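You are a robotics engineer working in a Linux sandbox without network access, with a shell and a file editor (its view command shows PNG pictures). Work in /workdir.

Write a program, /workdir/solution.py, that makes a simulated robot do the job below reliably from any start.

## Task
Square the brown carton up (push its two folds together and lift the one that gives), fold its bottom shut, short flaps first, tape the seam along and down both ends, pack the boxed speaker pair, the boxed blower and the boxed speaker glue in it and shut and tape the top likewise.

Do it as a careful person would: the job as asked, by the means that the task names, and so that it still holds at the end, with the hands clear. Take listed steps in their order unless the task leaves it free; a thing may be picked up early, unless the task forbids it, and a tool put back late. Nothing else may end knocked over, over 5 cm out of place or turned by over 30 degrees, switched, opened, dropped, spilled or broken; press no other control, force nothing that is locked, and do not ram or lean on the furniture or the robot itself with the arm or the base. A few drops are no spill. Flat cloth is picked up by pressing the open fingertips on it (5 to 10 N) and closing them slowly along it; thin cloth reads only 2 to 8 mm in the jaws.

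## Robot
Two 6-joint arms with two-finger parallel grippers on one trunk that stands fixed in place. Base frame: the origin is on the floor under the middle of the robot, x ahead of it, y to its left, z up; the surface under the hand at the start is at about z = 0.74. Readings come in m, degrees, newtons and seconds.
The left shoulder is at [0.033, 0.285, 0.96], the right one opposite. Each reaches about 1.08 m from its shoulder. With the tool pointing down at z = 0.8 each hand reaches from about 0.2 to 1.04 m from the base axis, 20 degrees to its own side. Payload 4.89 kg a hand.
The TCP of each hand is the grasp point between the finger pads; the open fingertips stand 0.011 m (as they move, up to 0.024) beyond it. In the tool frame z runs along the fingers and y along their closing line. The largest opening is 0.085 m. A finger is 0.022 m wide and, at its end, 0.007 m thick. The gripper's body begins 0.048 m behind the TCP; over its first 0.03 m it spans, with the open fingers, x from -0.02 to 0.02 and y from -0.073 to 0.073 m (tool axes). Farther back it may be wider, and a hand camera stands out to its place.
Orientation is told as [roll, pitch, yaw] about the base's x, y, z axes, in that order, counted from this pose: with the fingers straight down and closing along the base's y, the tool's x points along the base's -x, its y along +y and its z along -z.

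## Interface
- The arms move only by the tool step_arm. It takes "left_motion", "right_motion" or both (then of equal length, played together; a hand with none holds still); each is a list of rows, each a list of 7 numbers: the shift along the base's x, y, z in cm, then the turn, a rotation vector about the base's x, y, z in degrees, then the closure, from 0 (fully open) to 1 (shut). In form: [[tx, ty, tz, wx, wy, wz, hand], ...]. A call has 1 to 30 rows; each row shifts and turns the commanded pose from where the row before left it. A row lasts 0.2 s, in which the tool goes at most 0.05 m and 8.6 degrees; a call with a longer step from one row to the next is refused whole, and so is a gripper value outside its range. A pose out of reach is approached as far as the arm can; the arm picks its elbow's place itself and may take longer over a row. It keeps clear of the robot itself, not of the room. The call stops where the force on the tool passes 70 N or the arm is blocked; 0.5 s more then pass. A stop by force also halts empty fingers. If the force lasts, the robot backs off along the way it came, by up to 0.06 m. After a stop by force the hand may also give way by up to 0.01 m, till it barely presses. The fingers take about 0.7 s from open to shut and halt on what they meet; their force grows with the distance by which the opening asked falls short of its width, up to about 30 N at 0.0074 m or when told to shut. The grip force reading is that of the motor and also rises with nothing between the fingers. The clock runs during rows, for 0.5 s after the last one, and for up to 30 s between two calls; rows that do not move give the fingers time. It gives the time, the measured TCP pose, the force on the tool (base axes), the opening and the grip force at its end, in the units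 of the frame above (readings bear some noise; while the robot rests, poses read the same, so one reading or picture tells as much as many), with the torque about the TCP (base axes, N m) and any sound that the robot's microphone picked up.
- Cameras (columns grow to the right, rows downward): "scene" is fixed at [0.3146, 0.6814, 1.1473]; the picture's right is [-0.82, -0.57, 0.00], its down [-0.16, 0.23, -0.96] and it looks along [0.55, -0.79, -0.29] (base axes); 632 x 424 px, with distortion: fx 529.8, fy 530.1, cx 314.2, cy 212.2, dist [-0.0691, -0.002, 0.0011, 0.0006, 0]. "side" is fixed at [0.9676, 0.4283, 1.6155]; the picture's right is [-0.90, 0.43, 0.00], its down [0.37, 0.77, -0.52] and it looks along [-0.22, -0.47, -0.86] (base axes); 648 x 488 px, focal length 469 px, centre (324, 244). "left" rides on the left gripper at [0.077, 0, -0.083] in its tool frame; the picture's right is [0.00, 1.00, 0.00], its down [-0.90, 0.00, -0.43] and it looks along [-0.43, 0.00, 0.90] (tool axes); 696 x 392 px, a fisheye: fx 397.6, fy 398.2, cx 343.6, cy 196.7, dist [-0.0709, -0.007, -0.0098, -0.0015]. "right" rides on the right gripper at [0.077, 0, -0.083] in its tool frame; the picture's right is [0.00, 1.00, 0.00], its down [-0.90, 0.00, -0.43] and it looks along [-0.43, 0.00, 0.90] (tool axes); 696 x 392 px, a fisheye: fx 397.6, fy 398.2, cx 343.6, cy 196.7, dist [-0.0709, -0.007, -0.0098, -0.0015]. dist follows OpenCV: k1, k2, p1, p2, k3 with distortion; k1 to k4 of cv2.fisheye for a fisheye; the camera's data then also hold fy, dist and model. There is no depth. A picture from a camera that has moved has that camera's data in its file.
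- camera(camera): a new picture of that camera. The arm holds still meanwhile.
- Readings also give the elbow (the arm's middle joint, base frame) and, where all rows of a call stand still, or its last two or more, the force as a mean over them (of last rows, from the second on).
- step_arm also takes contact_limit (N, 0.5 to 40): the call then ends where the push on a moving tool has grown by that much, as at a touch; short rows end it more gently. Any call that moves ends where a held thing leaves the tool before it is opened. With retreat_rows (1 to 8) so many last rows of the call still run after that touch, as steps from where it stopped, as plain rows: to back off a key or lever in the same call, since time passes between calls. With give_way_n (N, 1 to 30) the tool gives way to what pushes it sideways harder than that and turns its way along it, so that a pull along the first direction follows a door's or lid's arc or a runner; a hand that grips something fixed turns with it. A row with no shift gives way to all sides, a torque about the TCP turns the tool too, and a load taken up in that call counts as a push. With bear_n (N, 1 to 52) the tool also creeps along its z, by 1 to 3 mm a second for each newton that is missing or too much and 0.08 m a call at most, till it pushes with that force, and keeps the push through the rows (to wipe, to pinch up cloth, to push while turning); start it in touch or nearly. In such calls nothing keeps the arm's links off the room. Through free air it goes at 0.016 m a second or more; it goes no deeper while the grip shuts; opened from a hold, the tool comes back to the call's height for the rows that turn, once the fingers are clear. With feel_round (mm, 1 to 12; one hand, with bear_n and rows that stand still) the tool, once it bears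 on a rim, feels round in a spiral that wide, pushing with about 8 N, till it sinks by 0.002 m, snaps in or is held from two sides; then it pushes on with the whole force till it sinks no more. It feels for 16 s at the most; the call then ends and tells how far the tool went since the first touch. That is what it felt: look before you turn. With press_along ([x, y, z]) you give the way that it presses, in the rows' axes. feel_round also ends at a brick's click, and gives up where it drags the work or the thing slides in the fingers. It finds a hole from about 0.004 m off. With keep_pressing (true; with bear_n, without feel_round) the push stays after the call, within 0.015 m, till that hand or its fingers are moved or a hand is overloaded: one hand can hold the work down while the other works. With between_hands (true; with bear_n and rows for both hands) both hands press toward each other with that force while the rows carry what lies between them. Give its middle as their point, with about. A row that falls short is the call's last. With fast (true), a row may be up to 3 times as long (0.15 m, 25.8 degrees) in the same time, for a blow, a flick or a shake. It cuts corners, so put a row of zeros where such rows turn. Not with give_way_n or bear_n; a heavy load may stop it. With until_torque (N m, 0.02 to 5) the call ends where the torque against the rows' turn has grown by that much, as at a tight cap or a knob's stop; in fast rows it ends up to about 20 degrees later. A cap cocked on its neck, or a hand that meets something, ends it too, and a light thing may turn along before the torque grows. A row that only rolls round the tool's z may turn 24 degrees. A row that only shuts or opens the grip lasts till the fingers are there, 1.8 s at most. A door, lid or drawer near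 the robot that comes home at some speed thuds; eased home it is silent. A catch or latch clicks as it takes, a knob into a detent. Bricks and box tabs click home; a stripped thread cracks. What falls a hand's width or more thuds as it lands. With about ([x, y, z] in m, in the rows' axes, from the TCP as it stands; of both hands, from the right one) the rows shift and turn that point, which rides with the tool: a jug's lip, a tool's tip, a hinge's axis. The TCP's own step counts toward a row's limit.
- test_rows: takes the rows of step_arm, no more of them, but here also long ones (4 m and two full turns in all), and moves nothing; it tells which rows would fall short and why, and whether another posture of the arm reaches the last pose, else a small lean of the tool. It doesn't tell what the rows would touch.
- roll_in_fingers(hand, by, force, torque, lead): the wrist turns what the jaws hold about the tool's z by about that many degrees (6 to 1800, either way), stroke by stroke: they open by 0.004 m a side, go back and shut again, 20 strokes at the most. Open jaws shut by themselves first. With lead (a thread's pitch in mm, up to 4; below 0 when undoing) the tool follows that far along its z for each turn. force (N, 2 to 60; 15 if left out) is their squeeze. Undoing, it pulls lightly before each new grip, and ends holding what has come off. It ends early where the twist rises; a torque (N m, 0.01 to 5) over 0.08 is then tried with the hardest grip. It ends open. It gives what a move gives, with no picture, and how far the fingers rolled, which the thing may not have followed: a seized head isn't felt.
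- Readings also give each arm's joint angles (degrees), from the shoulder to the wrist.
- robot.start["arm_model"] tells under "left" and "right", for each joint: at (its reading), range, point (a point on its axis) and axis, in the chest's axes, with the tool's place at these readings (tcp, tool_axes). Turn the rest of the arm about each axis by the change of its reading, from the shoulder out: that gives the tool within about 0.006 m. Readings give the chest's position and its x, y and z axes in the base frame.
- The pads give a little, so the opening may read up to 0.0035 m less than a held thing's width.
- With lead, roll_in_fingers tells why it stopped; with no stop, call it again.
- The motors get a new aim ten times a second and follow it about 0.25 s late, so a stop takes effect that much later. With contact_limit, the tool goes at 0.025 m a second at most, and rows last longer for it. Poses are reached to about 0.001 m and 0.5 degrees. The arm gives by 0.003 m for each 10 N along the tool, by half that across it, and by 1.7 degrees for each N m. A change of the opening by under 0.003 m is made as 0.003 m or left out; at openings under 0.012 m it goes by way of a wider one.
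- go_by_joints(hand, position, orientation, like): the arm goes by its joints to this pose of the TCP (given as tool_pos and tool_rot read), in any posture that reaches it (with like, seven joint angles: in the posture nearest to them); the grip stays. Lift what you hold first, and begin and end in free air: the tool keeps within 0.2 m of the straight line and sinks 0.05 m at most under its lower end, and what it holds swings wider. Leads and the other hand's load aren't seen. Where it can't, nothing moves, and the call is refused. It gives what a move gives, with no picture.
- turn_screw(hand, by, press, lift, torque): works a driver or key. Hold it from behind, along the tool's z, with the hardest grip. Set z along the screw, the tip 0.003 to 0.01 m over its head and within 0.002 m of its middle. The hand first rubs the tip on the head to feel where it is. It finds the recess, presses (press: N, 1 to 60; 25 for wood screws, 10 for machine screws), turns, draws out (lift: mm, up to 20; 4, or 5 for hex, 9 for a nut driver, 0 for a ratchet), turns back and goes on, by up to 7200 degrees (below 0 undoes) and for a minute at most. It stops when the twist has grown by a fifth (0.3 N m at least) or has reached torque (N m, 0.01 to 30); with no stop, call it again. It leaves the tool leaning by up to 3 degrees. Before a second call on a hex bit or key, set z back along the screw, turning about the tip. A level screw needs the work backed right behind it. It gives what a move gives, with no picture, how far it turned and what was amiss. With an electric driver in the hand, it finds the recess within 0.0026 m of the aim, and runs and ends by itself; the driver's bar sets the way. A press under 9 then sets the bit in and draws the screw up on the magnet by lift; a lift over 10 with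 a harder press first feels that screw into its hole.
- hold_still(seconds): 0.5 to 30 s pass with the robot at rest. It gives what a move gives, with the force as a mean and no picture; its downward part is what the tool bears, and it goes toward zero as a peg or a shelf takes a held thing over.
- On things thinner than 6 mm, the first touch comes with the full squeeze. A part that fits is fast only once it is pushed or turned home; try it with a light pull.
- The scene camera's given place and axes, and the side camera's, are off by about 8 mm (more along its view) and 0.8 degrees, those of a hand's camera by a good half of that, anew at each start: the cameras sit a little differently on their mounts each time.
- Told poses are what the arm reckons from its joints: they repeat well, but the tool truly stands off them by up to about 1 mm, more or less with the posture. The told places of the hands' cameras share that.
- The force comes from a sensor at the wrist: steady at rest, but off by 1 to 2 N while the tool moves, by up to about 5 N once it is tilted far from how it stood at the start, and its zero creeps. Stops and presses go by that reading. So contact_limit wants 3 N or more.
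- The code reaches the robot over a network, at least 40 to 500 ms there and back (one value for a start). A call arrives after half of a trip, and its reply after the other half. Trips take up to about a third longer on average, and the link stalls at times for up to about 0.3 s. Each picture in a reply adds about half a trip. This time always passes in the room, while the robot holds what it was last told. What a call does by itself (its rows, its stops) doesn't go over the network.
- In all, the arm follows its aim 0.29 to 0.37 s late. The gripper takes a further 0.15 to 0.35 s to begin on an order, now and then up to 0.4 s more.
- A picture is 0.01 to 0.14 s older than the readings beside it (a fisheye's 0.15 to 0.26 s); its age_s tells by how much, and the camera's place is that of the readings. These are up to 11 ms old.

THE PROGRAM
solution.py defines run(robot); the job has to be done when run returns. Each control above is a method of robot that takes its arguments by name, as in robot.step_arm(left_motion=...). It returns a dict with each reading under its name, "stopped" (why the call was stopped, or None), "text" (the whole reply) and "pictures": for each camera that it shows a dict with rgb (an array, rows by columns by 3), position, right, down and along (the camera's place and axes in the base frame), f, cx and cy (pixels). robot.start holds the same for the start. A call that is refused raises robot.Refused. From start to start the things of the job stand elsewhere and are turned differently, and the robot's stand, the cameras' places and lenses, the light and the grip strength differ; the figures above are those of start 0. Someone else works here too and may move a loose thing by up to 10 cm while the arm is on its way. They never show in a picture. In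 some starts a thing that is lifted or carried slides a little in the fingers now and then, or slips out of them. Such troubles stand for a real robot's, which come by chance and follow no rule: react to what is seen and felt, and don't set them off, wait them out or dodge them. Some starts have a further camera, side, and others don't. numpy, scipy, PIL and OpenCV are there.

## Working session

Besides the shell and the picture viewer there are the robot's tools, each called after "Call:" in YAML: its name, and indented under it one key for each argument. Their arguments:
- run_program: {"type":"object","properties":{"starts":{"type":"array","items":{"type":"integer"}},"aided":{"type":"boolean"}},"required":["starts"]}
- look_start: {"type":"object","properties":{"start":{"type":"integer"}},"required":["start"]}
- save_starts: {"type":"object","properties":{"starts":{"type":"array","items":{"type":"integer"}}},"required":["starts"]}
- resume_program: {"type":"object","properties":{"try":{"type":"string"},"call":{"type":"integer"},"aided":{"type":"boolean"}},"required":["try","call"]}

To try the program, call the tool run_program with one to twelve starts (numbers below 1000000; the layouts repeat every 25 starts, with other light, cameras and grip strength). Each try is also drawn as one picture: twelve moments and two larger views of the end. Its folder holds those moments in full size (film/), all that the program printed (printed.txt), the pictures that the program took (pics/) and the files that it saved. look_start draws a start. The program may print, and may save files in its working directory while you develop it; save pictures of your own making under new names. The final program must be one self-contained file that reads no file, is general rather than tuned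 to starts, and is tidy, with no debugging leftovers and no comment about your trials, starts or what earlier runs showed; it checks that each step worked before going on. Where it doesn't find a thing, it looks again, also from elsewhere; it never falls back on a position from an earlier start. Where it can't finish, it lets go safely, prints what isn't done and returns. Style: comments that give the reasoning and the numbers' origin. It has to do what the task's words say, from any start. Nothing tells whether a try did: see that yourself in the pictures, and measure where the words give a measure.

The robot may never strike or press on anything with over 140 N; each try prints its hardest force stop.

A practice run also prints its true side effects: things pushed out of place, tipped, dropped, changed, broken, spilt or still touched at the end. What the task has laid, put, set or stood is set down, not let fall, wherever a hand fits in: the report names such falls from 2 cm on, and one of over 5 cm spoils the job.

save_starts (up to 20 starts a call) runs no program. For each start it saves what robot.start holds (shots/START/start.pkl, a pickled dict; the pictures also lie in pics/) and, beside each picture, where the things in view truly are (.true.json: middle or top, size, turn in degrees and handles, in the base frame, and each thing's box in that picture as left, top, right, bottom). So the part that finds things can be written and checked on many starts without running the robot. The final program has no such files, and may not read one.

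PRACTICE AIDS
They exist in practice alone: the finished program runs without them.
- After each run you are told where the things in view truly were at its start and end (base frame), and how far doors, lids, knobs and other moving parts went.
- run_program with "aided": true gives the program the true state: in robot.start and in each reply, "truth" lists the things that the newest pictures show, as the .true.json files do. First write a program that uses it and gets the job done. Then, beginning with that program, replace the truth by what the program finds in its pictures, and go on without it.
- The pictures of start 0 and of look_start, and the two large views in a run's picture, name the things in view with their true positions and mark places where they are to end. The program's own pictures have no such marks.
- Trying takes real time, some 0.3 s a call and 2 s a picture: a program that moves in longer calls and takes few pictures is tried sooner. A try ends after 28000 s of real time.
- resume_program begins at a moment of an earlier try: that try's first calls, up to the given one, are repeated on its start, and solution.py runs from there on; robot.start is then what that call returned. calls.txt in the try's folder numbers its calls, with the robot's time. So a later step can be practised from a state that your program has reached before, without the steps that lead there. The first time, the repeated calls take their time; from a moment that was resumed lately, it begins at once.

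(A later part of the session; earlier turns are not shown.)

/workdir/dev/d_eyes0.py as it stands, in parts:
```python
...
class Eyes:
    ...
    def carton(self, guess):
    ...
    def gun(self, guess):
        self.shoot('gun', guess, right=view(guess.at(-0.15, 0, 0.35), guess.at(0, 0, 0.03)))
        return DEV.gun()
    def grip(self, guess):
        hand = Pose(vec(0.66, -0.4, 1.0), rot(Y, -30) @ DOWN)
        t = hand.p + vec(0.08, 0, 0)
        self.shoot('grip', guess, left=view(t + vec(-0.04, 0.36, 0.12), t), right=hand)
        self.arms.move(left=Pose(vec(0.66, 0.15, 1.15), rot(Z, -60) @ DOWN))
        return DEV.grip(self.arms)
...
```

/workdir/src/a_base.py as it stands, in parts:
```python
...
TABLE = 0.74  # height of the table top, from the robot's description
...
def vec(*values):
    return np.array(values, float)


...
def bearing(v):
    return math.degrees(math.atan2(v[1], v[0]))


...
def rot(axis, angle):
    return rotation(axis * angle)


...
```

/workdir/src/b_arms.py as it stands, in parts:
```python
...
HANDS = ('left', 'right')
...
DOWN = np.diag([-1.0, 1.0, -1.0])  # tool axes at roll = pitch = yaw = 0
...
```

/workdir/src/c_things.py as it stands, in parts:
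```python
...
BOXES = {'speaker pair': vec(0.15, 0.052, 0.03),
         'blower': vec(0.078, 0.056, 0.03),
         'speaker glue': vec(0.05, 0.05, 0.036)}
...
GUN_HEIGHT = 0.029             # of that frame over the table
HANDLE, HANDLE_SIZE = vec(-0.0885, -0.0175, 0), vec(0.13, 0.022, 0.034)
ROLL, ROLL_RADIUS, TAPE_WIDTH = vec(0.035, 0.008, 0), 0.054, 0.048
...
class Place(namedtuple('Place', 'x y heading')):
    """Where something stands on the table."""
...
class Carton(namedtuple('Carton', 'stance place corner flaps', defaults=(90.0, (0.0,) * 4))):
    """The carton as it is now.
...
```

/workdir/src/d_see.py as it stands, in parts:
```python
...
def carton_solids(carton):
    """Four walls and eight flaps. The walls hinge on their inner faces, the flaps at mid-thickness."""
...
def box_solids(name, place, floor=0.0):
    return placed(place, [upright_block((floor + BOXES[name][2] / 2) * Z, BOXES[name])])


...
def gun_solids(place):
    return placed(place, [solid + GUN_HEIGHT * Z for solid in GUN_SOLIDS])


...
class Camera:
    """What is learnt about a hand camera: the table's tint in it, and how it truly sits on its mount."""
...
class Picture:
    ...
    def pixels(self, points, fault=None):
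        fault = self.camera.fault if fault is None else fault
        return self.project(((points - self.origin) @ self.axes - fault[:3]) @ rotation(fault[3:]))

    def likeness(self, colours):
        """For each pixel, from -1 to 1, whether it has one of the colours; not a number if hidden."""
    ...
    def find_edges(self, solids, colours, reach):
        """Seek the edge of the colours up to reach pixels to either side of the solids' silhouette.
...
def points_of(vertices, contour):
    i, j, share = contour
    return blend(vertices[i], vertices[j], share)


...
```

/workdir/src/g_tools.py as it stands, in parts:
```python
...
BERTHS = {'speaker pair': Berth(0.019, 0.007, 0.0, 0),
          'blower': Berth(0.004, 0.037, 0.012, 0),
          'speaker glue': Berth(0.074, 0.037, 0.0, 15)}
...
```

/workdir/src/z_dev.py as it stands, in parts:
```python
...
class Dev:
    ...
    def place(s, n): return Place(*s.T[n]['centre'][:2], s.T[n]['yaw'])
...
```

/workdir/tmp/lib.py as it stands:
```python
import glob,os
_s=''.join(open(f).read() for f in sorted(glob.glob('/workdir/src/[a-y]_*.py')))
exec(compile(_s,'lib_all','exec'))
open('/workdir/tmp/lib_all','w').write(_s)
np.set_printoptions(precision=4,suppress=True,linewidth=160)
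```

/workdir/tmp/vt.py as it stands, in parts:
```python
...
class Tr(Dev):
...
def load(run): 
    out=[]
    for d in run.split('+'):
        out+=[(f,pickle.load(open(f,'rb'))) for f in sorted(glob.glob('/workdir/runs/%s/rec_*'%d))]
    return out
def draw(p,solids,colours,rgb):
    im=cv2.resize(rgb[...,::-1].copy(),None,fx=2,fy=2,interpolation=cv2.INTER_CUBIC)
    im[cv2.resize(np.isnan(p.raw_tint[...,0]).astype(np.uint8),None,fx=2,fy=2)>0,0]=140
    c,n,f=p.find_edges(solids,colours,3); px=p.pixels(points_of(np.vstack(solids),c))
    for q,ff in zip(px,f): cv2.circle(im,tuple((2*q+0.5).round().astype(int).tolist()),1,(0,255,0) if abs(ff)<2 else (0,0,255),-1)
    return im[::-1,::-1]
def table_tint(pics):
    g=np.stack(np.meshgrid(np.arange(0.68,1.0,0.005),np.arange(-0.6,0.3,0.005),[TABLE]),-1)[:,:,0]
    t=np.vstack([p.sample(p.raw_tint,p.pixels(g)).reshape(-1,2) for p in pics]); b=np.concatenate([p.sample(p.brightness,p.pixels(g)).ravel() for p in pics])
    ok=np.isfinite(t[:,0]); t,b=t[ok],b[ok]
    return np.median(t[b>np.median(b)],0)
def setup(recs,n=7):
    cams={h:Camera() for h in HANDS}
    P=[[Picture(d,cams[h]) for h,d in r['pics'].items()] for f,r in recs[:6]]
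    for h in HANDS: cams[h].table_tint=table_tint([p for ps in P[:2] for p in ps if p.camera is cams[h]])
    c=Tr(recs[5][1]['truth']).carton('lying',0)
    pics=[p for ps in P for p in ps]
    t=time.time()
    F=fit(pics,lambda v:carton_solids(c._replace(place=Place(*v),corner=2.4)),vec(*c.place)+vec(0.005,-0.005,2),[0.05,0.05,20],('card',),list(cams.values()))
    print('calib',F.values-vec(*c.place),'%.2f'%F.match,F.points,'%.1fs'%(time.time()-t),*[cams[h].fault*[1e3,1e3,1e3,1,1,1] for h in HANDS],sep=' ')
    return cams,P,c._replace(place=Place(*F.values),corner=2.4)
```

View /workdir/tmp/s.png

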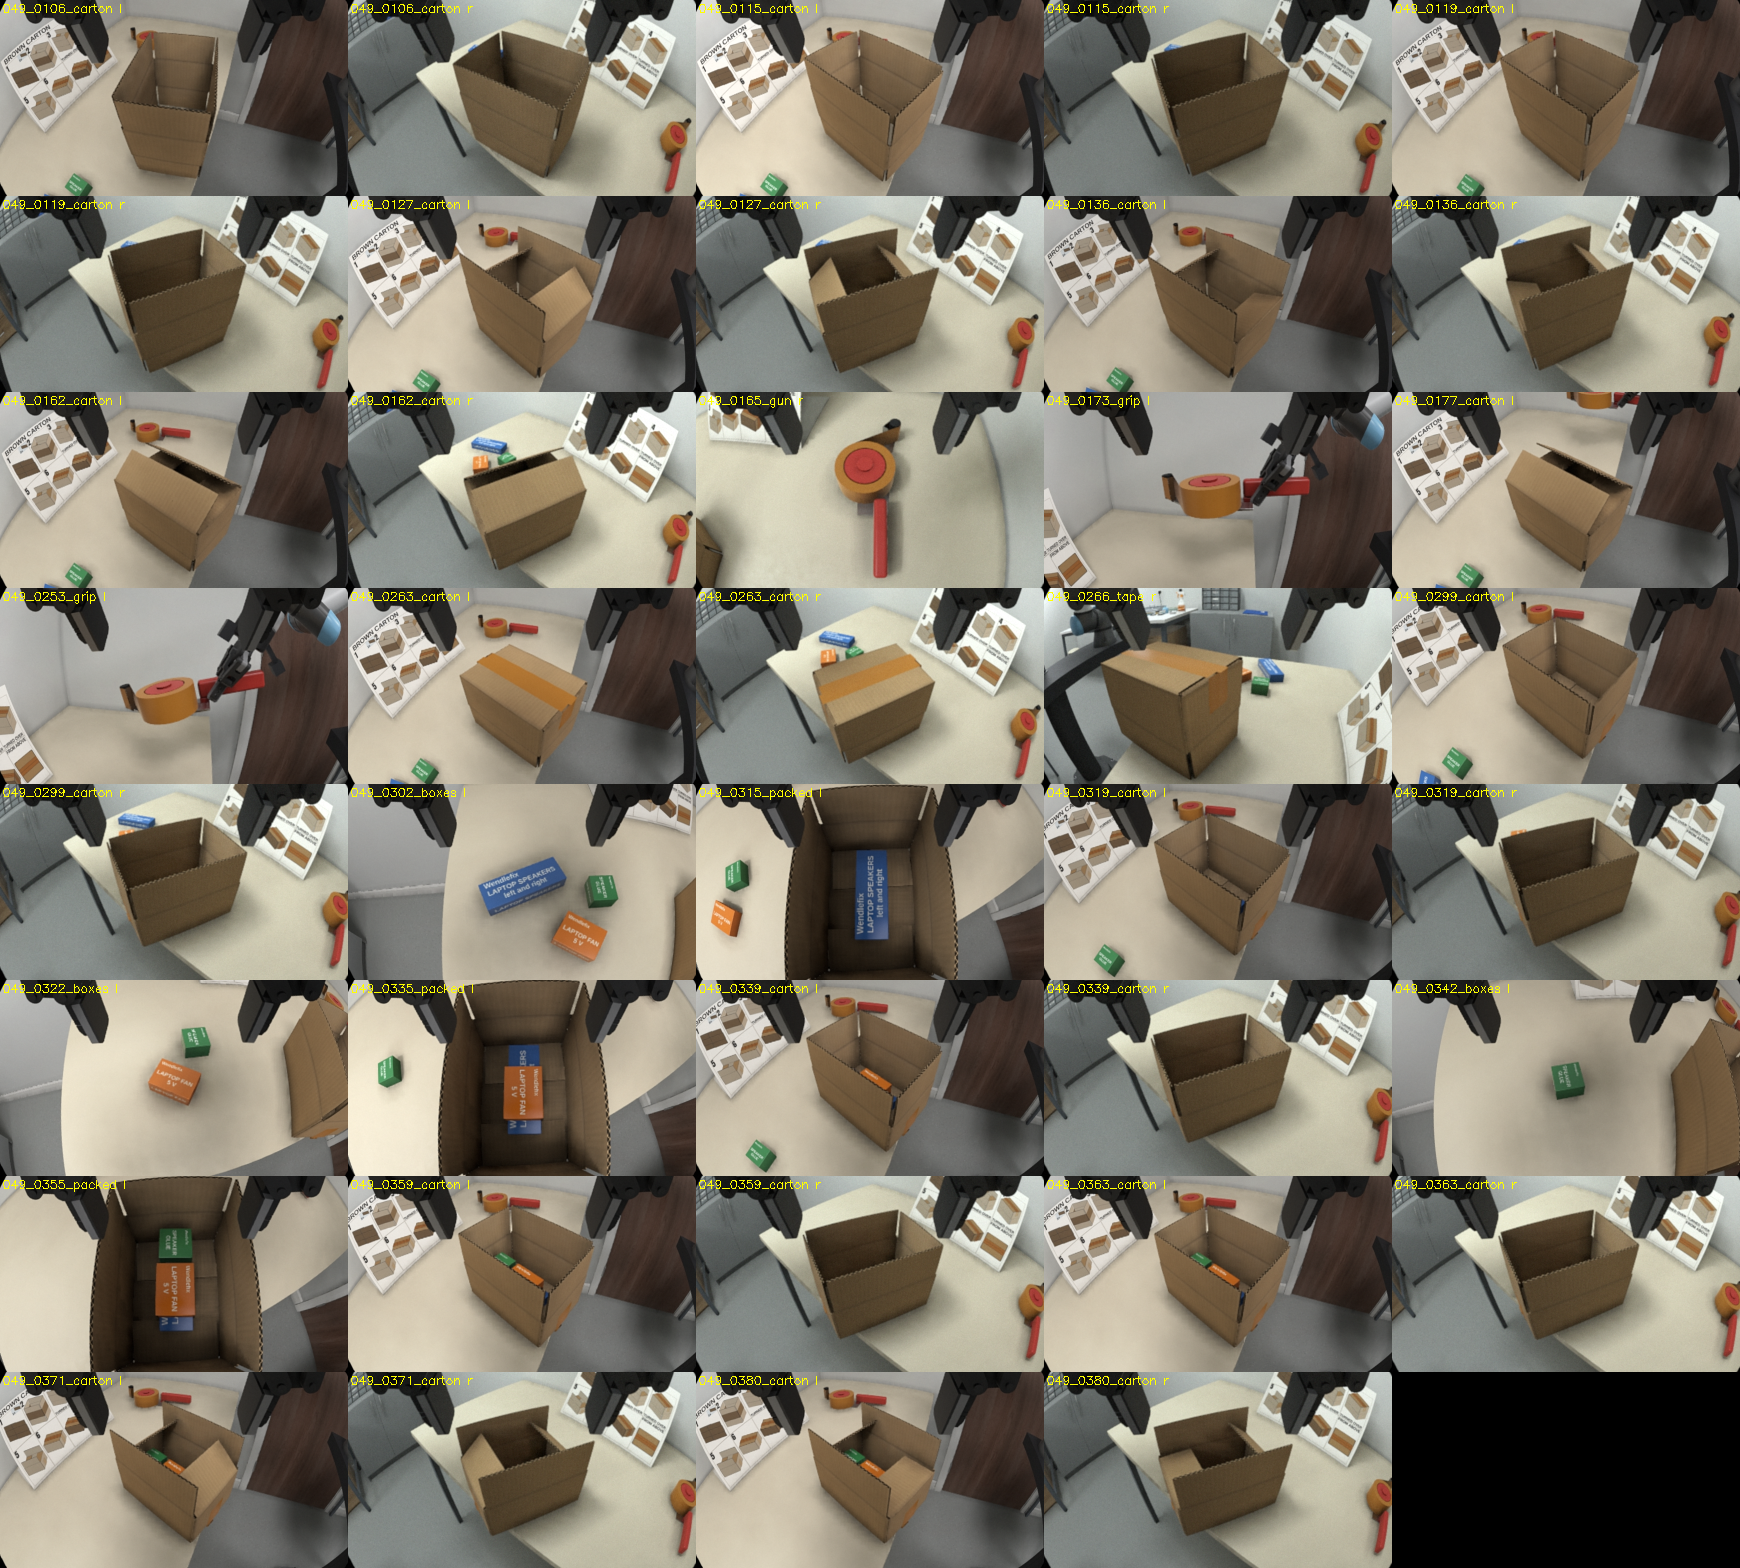

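```bash
cd /workdir/tmp; cat > t2.py <<'E'
from vt import *
import sys
ims=[]
for run in sys.argv[1:]:
    recs=load(run); cams,P,c0=setup(recs)
    for f,r in recs[6:]:
        T=Tr(r['truth']); T.say=lambda *a:None
        pics=[Picture(d,cams[h]) for h,d in r['pics'].items()]; rgb=list(r['pics'].values())[0]['rgb']
        if r['tag']=='boxes':
            for n in r['guess']:
                t=T.place('boxed '+n)
                F=fit(pics,lambda v:box_solids(n,Place(*v)),vec(*t)+vec(0.006,-0.006,6),[0.02,0.02,15],(n,))
                print(f[-14:-10],n[:9],(F.values-vec(*t))*[1e3,1e3,1],'m%.2f n%d'%(F.match,F.points))
        if r['tag']=='gun':
            t=T.gun()
            F=fit(pics,lambda v:gun_solids(Place(*v)),vec(*t)+vec(0.006,-0.006,3),[0.02,0.02,15],('tape','handle'))
            print(f[-12:-8],'gun',(F.values-vec(*t))*[1e3,1e3,1],'m%.2f n%d'%(F.match,F.points))
            ims.append(draw(pics[0],gun_solids(Place(*F.values)),('tape','handle'),rgb)[100:,400:1100])
        if r['tag']=='grip':
            p,R=r['poses']['right'][:2]
            class A:
                def measured(s,h): return p,R
            g=T.grip(A()); tv=vec(g.p[0],g.p[2],bearing((-g.R[2,2],g.R[0,2])))
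            def sol(v):
                G=R@(rot(Y,-v[2])@DOWN).T
                return [p+(s-vec(v[0],HANDLE[1],v[1]))@G.T for s in GUN_SOLIDS]
            F=fit(pics,sol,tv+vec(0.004,0.003,-4),[0.01,0.01,15],('tape','handle'))
            print(f[-13:-9],'grip',tv,(F.values-tv)*[1e3,1e3,1],'m%.2f n%d'%(F.match,F.points))
            ims.append(draw(pics[0],sol(F.values),('tape','handle'),rgb)[100:,400:1100])
        if r['tag']=='packed':
            n=r['guess'][1]; t=T.place('boxed '+n); z=T.T['boxed '+n]['centre'][2]-TABLE-BOXES[n][2]/2
            F=fit(pics,lambda v:box_solids(n,Place(*v),BERTHS[n].floor),vec(*t)+vec(0.004,-0.004,3),[0.02,0.02,15],(n,))
            print(f[-15:-11],'packed',n[:9],'%.3f'%z,(F.values-vec(*t))*[1e3,1e3,1],'m%.2f n%d'%(F.match,F.points))
while len(ims)%3: ims.append(ims[0]*0)
cv2.imwrite('s.png',cv2.resize(np.vstack([np.hstack(ims[i:i+3]) for i in range(0,len(ims),3)][:2]),None,fx=0.8,fy=0.8,interpolation=cv2.INTER_AREA))
E
python t2.py 049_start7 043_start24+044_start24+046_start24 049_start3
```

```text
calib [ 0.0024 -0.0014 -0.3739] 0.98 1808 0.4s [-1.3784  0.9312  1.2977 -0.0595  0.0482  0.1546] [-0.0254  1.3676  1.0405  0.0343 -0.299  -0.0759]
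0031 speaker p [ 2.2804  0.4553 -0.305 ] m0.90 n86
0031 blower [ 1.6237  1.301  -0.3393] m0.71 n49
0031 speaker g [  3.9217 -13.2194   7.3497] m0.71 n12
0040 speaker p [ 2.8127 -0.5941 -0.4356] m0.98 n87
0040 blower [ 3.1329 -0.746  -0.2658] m0.96 n69
0040 speaker g [ 2.1289  0.1771 -0.1311] m0.94 n51
0165 gun [3.3966 0.7892 0.0839] m0.87 n129
0173 grip [-0.0547 -0.0069 34.7637] [-1.5853 -3.0591  0.139 ] m0.74 n110
0253 grip [-0.059  -0.0018 42.1943] [-1.0456 -3.2933  0.7134] m0.74 n116
0302 speaker p [ 2.6286  0.0716 -0.2496] m0.83 n78
0302 blower [ 1.942   1.0537 -0.4572] m0.70 n47
0302 speaker g [2.3378 1.1013 0.9287] m0.68 n34
0315 packed speaker p 0.007 [1.7401 0.1583 0.1205] m0.99 n99
0322 blower [1.8387 0.1495 0.0111] m0.95 n63
0322 speaker g [ 2.4023 -0.3769 -1.2266] m0.93 n43
0335 packed blower 0.037 [ 2.1358  0.1158 -0.0249] m0.99 n75
0342 speaker g [ 2.3922  0.0268 -0.2687] m0.94 n49
0355 packed speaker g 0.037 [ 8.3488 -2.5614  0.2971] m0.72 n42
0410 gun [ 4.092   0.9758 -0.0216] m0.86 n127
0418 grip [-0.0542 -0.0063 34.8022] [-1.9242 -3.8665  0.4049] m0.74 n112
0487 grip [-0.0586 -0.0042 39.0317] [-1.2159 -3.4447  0.1779] m0.74 n111
calib [ 0.001  -0.0006 -0.1487] 0.98 2205 0.4s [-4.2276  1.3849 -5.5021 -0.1528 -0.2328 -0.444 ] [ 2.9147 -2.6371  2.0541 -0.3118 -0.1583 -0.346 ]
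0031 speaker p [ 3.4639 -4.3871  1.9843] m1.00 n19
0031 blower [ 1.003  -0.2166 -0.0138] m0.94 n60
0031 speaker g [ 0.6251 -0.1508 -0.4072] m0.71 n36
0040 speaker p [ 5.9688 -6.0852  1.0379] m1.00 n16
0040 blower [ 1.4678 -0.4519  0.2624] m0.70 n45
0040 speaker g [ 2.4035 -1.0154 -0.5724] m0.91 n40
0049 speaker p [1.5282 0.0257 0.3244] m0.94 n90
0049 blower [0.6488 1.459  1.016 ] m0.71 n10
0049 speaker g [ 2.7715 -0.0907  0.5965] m0.96 n53
0172 gun [ 2.4064  1.2898 -0.2218] m0.87 n128
0180 grip [-0.0545 -0.0066 35.2675] [-1.7471 -1.688  -0.0931] m0.72 n105
0172 gun [ 2.5386  1.1141 -0.1706] m0.83 n124
0180 grip [-0.0548 -0.0065 34.6315] [-1.6915 -1.8843  0.3014] m0.73 n105
0248 grip [-0.0554 -0.0071 33.766 ] [-1.7667 -1.6225  0.384 ] m0.73 n110
0292 speaker p [ 1.2475 -0.1931  0.282 ] m0.94 n90
0292 blower [ 0.0628 -0.3428  2.15  ] m0.73 n8
0292 speaker g [ 2.1752 -0.0843  0.8737] m0.75 n40
0305 packed speaker p 0.007 [ 1.1118 -0.3975 -0.316 ] m0.98 n97
0312 blower [ 1.4226 -0.2717  0.0496] m0.70 n45
0312 speaker g [ 2.3899 -0.6318 -0.1388] m0.91 n40
0325 packed blower 0.037 [ 1.3133 -0.5999 -0.0175] m0.95 n71
0332 speaker g [ 0.5686 -0.2469 -0.3686] m0.66 n35
0345 packed speaker g 0.037 [12.9094 -6.1171  0.457 ] m0.63 n36
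0402 gun [ 1.3753  1.7503 -0.3027] m0.86 n128
0410 grip [-0.055  -0.0065 34.238 ] [-1.0484 -1.6485  0.8496] m0.73 n105
0475 grip [-0.0552 -0.0065 33.6469] [-1.5123 -1.4386  0.4257] m0.77 n109
calib [ 0.002  -0.0004 -0.1228] 0.98 1910 0.4s [ 0.0687 -1.9107 -1.2253  0.2041  0.185  -0.3923] [ 1.374   0.2852 -5.5822 -0.4009 -0.5252  0.2323]
0031 speaker p [ 6. -6.  6.] m0.00 n0
0031 blower [1.3204 1.2102 0.4797] m0.95 n62
0031 speaker g [ 1.2149 -0.0776  1.9872] m0.93 n37
0040 speaker p [ 5.5901 -2.1228  0.7257] m1.00 n14
0040 blower [1.4585 1.3514 0.9177] m0.98 n57
0040 speaker g [1.5453 0.2678 0.2088] m0.94 n50
0049 speaker p [0.4903 0.9391 0.208 ] m0.99 n91
0049 blower [0.6275 1.5452 0.3223] m0.96 n43
0049 speaker g [ 6. -6.  6.] m0.00 n0
0162 gun [2.9117 2.4571 0.27  ] m0.85 n121
0170 grip [-0.0428  0.0003  0.5545] [-1.4098 -1.8628 -0.1614] m0.80 n109
```

View /workdir/tmp/s.png

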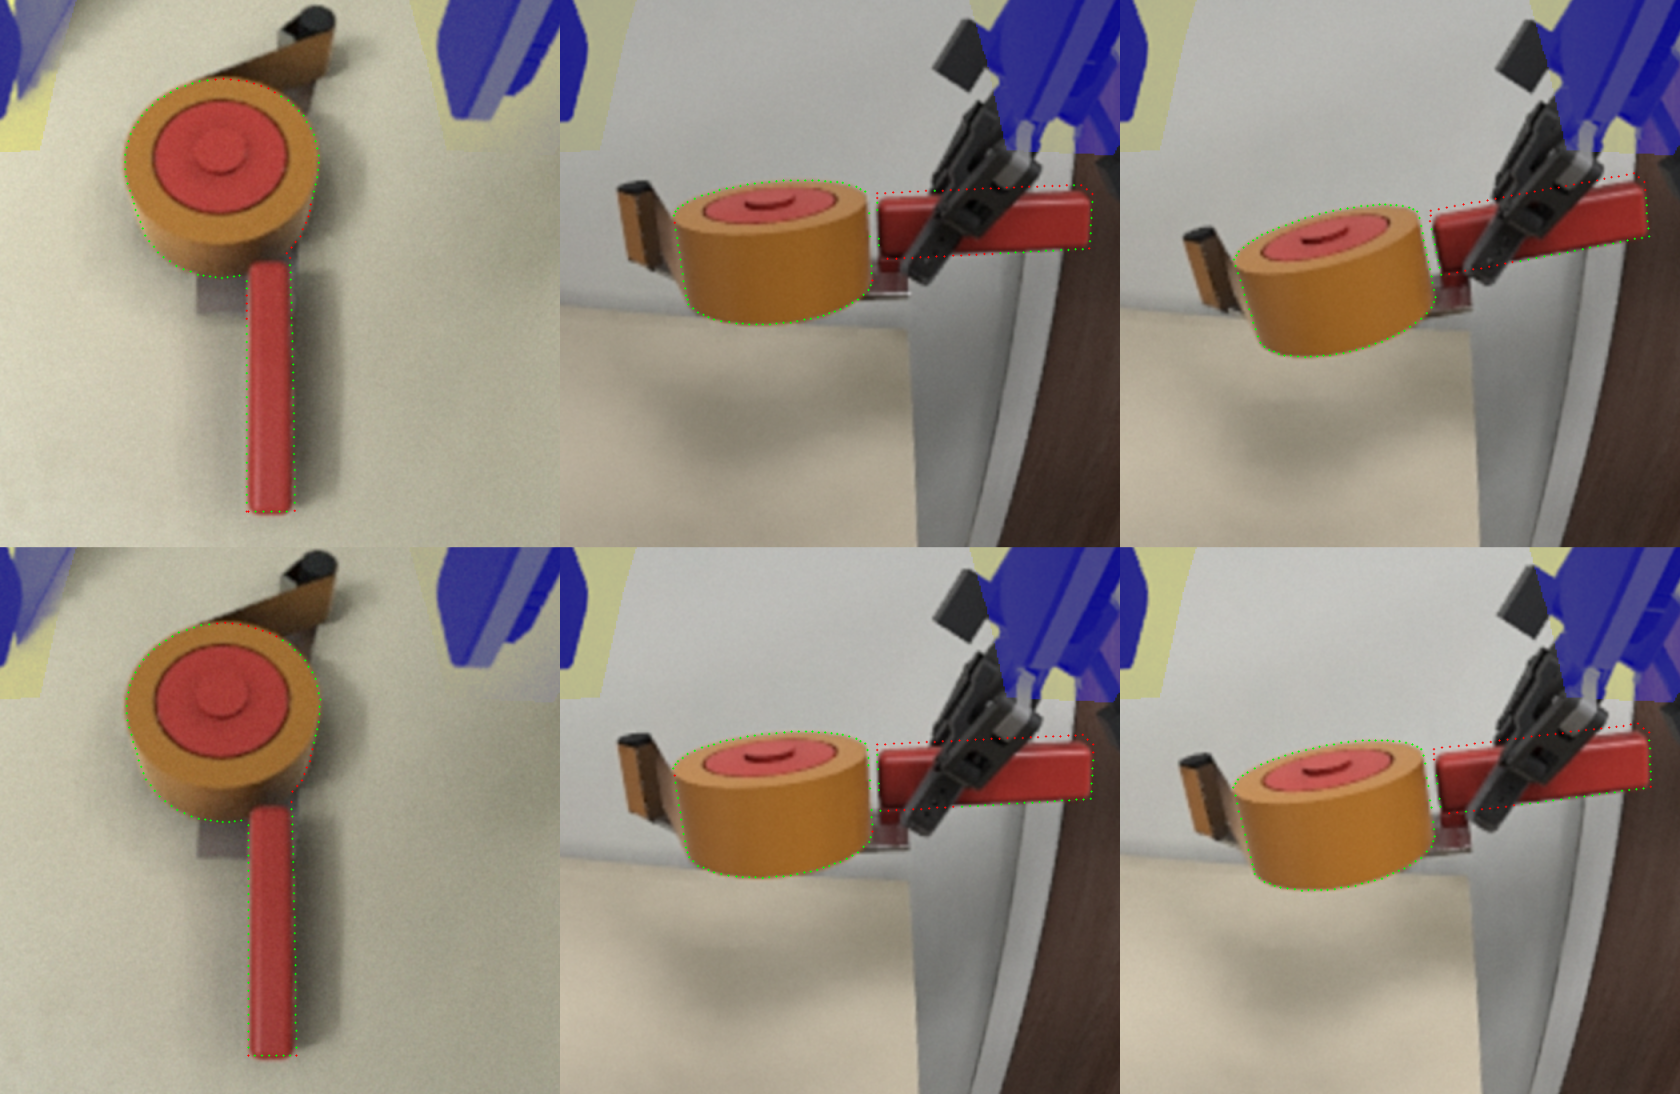

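```bash
cd /workdir/tmp; cat > t3.py <<'E'
from vt import *
import sys
from scipy.optimize import least_squares
for run in sys.argv[1:]:
    recs=load(run); cams,P,c0=setup(recs)
    items=[]
    for f,r in recs[6:]:
        T=Tr(r['truth']); pics=[Picture(d,cams[h]) for h,d in r['pics'].items()]
        if r['tag']=='boxes':
            for n in r['guess']: items+=[(p,box_solids(n,T.place('boxed '+n)),(n,)) for p in pics]
        if r['tag']=='gun': items+=[(p,gun_solids(T.gun()),('tape','handle')) for p in pics]
        if r['tag']=='carton' and r['guess'][0]!='lying': items+=[(p,carton_solids(T.carton(r['guess'][0],r['guess'][1][2])),('card','tape')) for p in pics]
    for h,cam in cams.items():
        f0=cam.fault.copy()
        for reach in (6,4,3):
            D=[]
            for p,s,c in items:
                if p.camera is cam:
                    con,n,fd=p.find_edges(s,c,reach); ok=np.isfinite(fd)
                    if ok.sum()>20:
                        pts=points_of(np.vstack(s),con)[ok]; D.append((p,pts,n[ok],p.pixels(pts)+n[ok]*fd[ok,None]))
            def res(v): return np.concatenate([((p.pixels(pts,v[:6])-q)*n).sum(1)+v[6] for p,pts,n,q in D])
            s=least_squares(res,vec(*cam.fault,0),loss='soft_l1',x_scale=[.001]*3+[.1]*3+[1]); cam.fault=s.x[:6]
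        print(h,'true fault',cam.fault*[1e3,1e3,1e3,1,1,1],'swell %.2f'%s.x[6],'med res %.2f'%np.median(abs(s.fun)),'\n    diff',(f0-cam.fault)*[1e3,1e3,1e3,1,1,1])
    c=Tr(recs[5][1]['truth']).carton('lying',0); pics=[p for ps in P for p in ps]
    def sol(v):
        S=carton_solids(Carton('lying',Place(0,0,0),v[3]))
        return [ (s-vec(0,0,TABLE))*vec(v[4],v[5],1)@rot(Z,v[2]).T+vec(v[0],v[1],TABLE+v[6]) for s in S]
    F=fit(pics,sol,vec(*c.place,2.4,1,1,0),[0.01,0.01,3,1,0.02,0.02,0.005],('card',))
    print('flat with true faults',F.values-vec(*c.place,0,1,1,0),F.match)
E
python t3.py 049_start7 043_start24+044_start24+046_start24 049_start3
```

```text
calib [ 0.0024 -0.0014 -0.3739] 0.98 1808 0.4s [-1.3784  0.9312  1.2977 -0.0595  0.0482  0.1546] [-0.0254  1.3676  1.0405  0.0343 -0.299  -0.0759]
left true fault [-4.1135 -0.696   1.4228 -0.0979  0.3721  0.2099] swell -0.33 med res 0.35 
    diff [ 2.7351  1.6272 -0.1251  0.0385 -0.3239 -0.0552]
right true fault [-2.2168 -0.0209  3.7212 -0.087  -0.0136 -0.0787] swell -0.82 med res 0.58 
    diff [ 2.1914  1.3885 -2.6807  0.1213 -0.2854  0.0028]
flat with true faults [ 0.0018 -0.0004 -0.2186  1.4352 -0.0014  0.0003 -0.0003] 0.9807897545357525
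calib [ 0.001  -0.0006 -0.1487] 0.98 2205 0.5s [-4.2276  1.3849 -5.5021 -0.1528 -0.2328 -0.444 ] [ 2.9147 -2.6371  2.0541 -0.3118 -0.1583 -0.346 ]
left true fault [-6.0035  1.9633 -3.8319  0.0024  0.0126 -0.4073] swell -0.40 med res 0.56 
    diff [ 1.7759 -0.5784 -1.6701 -0.1551 -0.2454 -0.0368]
right true fault [-0.5661 -3.0701  5.5393 -0.3624  0.2457 -0.4392] swell -0.81 med res 0.39 
    diff [ 3.4808  0.433  -3.4853  0.0506 -0.404   0.0932]
flat with true faults [ 0.0009 -0.0003  0.0056  1.8505 -0.0054  0.0003 -0.0012] 0.9744042365401588
calib [ 0.002  -0.0004 -0.1228] 0.98 1910 0.5s [ 0.0687 -1.9107 -1.2253  0.2041  0.185  -0.3923] [ 1.374   0.2852 -5.5822 -0.4009 -0.5252  0.2323]
left true fault [-3.8698 -1.38   -0.3492  0.4001  0.6835 -0.2049] swell -0.50 med res 0.49 
    diff [ 3.9385 -0.5307 -0.8762 -0.196  -0.4985 -0.1873]
right true fault [-4.927   3.1486 -2.5809  0.0736  0.3255  0.3833] swell -0.78 med res 0.30 
    diff [ 6.301  -2.8633 -3.0013 -0.4745 -0.8507 -0.151 ]
flat with true faults [ 0.0008 -0.0008  0.0306  1.6394 -0.0177 -0.0069 -0.0009] 0.9790816326530613
```

```bash
cd /workdir; sed -i 's/vec(0.13, 0.022, 0.034)/vec(0.128, 0.021, 0.03)/' src/c_things.py
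cd tmp; cat > t4.py <<'E'
from vt import *
import sys
RUNS=['049_start7','043_start24+044_start24+046_start24','049_start3']
for variant in ('2.4','1.5','free','free+flaps'):
  out=[]
  for run in RUNS:
    recs=load(run)
    cams={h:Camera() for h in HANDS}
    P=[[Picture(d,cams[h]) for h,d in r['pics'].items()] for f,r in recs[:6]]
    for h in HANDS: cams[h].table_tint=table_tint([p for ps in P[:2] for p in ps if p.camera is cams[h]])
    c=Tr(recs[5][1]['truth']).carton('lying',0); pics=[p for ps in P for p in ps]
    sp={'2.4':(2.4,0.01,0.01),'1.5':(1.5,0.01,0.01),'free':(2,1,0.01),'free+flaps':(2,1,3)}[variant]
    F=fit(pics,lambda v:carton_solids(c._replace(place=Place(*v[:3]),corner=v[3],flaps=v[4:])),vec(*c.place,sp[0],0,0,0,0),[0.05,0.05,20,sp[1],*[sp[2]]*4],('card',),list(cams.values()))
    E={'box':[],'gun':[],'car':[]}
    for f,r in recs[6:]:
        T=Tr(r['truth']); pics=[Picture(d,cams[h]) for h,d in r['pics'].items()]
        if r['tag']=='boxes':
            for n in r['guess']:
                t=T.place('boxed '+n); G=fit(pics,lambda v:box_solids(n,Place(*v)),vec(*t),[0.02,0.02,15],(n,))
                if G.points>40: E['box'].append(G.values-t)
        if r['tag']=='gun':
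            t=T.gun(); G=fit(pics,lambda v:gun_solids(Place(*v)),vec(*t),[0.02,0.02,15],('tape','handle')); E['gun'].append(G.values-t)
        if r['tag']=='carton' and r['guess'][0]!='lying':
            t=T.carton(r['guess'][0],r['guess'][1][2]); G=fit(pics,lambda v:carton_solids(t._replace(place=Place(*v))),vec(*t.place),[0.02,0.02,15],('card','tape')); E['car'].append(G.values-t.place)
    print(variant,run[:11],F.values[3:].round(1),'%.3f'%F.match,*[(k,(np.mean(v,0)*[1e3,1e3,1]).round(1).tolist()) for k,v in E.items()])
E
python t4.py
```

```text
2.4 049_start7 [2.4 0.  0.  0.  0. ] 0.984 ('box', [2.3, 0.2, -0.3]) ('gun', [4.0, 0.8, 0.0]) ('car', [0.4, -0.6, 0.1])
2.4 043_start24 [2.4 0.  0.  0.  0. ] 0.977 ('box', [1.7, -0.2, 0.3]) ('gun', [2.4, 1.3, -0.3]) ('car', [-0.1, -0.4, -0.1])
2.4 049_start3 [ 2.4  0.  -0.   0.   0. ] 0.981 ('box', [1.1, 1.1, 0.4]) ('gun', [3.4, 2.4, 0.3]) ('car', [0.5, -0.7, 0.0])
1.5 049_start7 [1.5 0.  0.  0.  0. ] 0.987 ('box', [1.4, -0.4, -0.4]) ('gun', [2.8, 0.4, 0.1]) ('car', [-0.2, -0.4, 0.1])
1.5 043_start24 [ 1.5  0.   0.  -0.   0. ] 0.976 ('box', [1.3, -0.7, 0.2]) ('gun', [1.4, 0.6, -0.3]) ('car', [-0.9, -0.2, -0.0])
1.5 049_start3 [ 1.5  0.  -0.   0.   0. ] 0.982 ('box', [0.5, 0.8, 0.4]) ('gun', [2.7, 1.7, 0.3]) ('car', [-0.1, -0.6, -0.0])
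free 049_start7 [ 1.5  0.   0.  -0.   0. ] 0.987 ('box', [1.5, -0.3, -0.2]) ('gun', [2.9, 0.4, 0.1]) ('car', [-0.2, -0.4, 0.1])
free 043_start24 [ 1.7  0.   0.  -0.   0. ] 0.977 ('box', [1.4, -0.6, 0.3]) ('gun', [1.6, 0.7, -0.3]) ('car', [-0.7, -0.2, -0.0])
free 049_start3 [ 1.7  0.  -0.   0.   0. ] 0.982 ('box', [0.6, 0.8, 0.4]) ('gun', [2.9, 1.9, 0.3]) ('car', [-0.0, -0.6, 0.0])
free+flaps 049_start7 [ 1.4  2.1  2.4 -1.   4.5] 0.986 ('box', [1.8, -0.7, -0.1]) ('gun', [2.3, 0.5, 0.1]) ('car', [-0.6, -0.7, 0.2])
free+flaps 043_start24 [ 1.7  2.6  3.2 -0.2  0.8] 0.982 ('box', [1.6, -0.2, 0.2]) ('gun', [1.8, 0.8, -0.3]) ('car', [-0.6, -0.3, -0.1])
free+flaps 049_start3 [ 1.8  1.7 -1.6  0.5  1.7] 0.981 ('box', [0.5, 1.2, 0.4]) ('gun', [2.9, 1.9, 0.3]) ('car', [0.2, -0.5, 0.0])
```

```bash
cd /workdir/tmp; sed -i 's/corner=2.4/corner=1.5/g' vt.py; cat > t5.py <<'E'
from vt import *
ims=[]
for run,tags in (('049_start7',('0031','0302','0355')),('043_start24+044_start24+046_start24',('0040','0332','0345'))):
    recs=load(run); cams,P,c0=setup(recs)
    for f,r in recs[6:]:
        if not any('rec_'+t in f for t in tags): continue
        T=Tr(r['truth']); p=[Picture(d,cams[h]) for h,d in r['pics'].items()][0]; rgb=list(r['pics'].values())[0]['rgb']
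        for n in (r['guess'] if r['tag']=='boxes' else [r['guess'][1]]):
            t=T.place('boxed '+n); fl=BERTHS[n].floor if r['tag']=='packed' else 0
            F=fit([p],lambda v:box_solids(n,Place(*v),fl),vec(*t),[0.02,0.02,15],(n,))
            if F.match>0.85 or F.points<30: continue
            S=box_solids(n,Place(*F.values),fl); c=p.pixels(S[0].mean(0)); u,v=int(2*(695-c[0])),int(2*(391-c[1]))
            im=draw(p,S,(n,),rgb); L=cv2.resize(((np.nan_to_num(p.likeness((n,)))+1)*127).astype(np.uint8),None,fx=2,fy=2)[::-1,::-1]
            cut=lambda a:cv2.getRectSubPix(np.ascontiguousarray(a),(260,220),(u,v))
            ims.append(np.vstack([cut(im),np.dstack([cut(L)]*3)]))
            print(f[-15:],n,F.match)
while len(ims)%5: ims.append(ims[0]*0)
cv2.imwrite('s.png',np.vstack([np.hstack(ims[i:i+5]) for i in range(0,len(ims),5)]))
E
python t5.py
```

```text
calib [ 0.0016 -0.001  -0.2148] 0.99 1844 0.4s [-2.7142  0.926   1.9792  0.0568  0.1599  0.1451] [-1.5605 -0.6323  2.5088 -0.1161 -0.1003 -0.1735]
_0031_boxes.pkl blower 0.7101449275362319
_0302_boxes.pkl speaker pair 0.8210526315789474
_0302_boxes.pkl blower 0.6956521739130435
_0302_boxes.pkl speaker glue 0.66
0355_packed.pkl speaker glue 0.7241379310344828
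calib [ 0.0002 -0.0006 -0.0273] 0.98 2225 0.4s [-4.8069  3.0661 -4.6565  0.1659 -0.2299 -0.4683] [ 0.8848 -3.3656  3.647  -0.299   0.1012 -0.3626]
_0040_boxes.pkl blower 0.7076923076923077
_0332_boxes.pkl speaker glue 0.660377358490566
0345_packed.pkl speaker glue 0.6206896551724138
```

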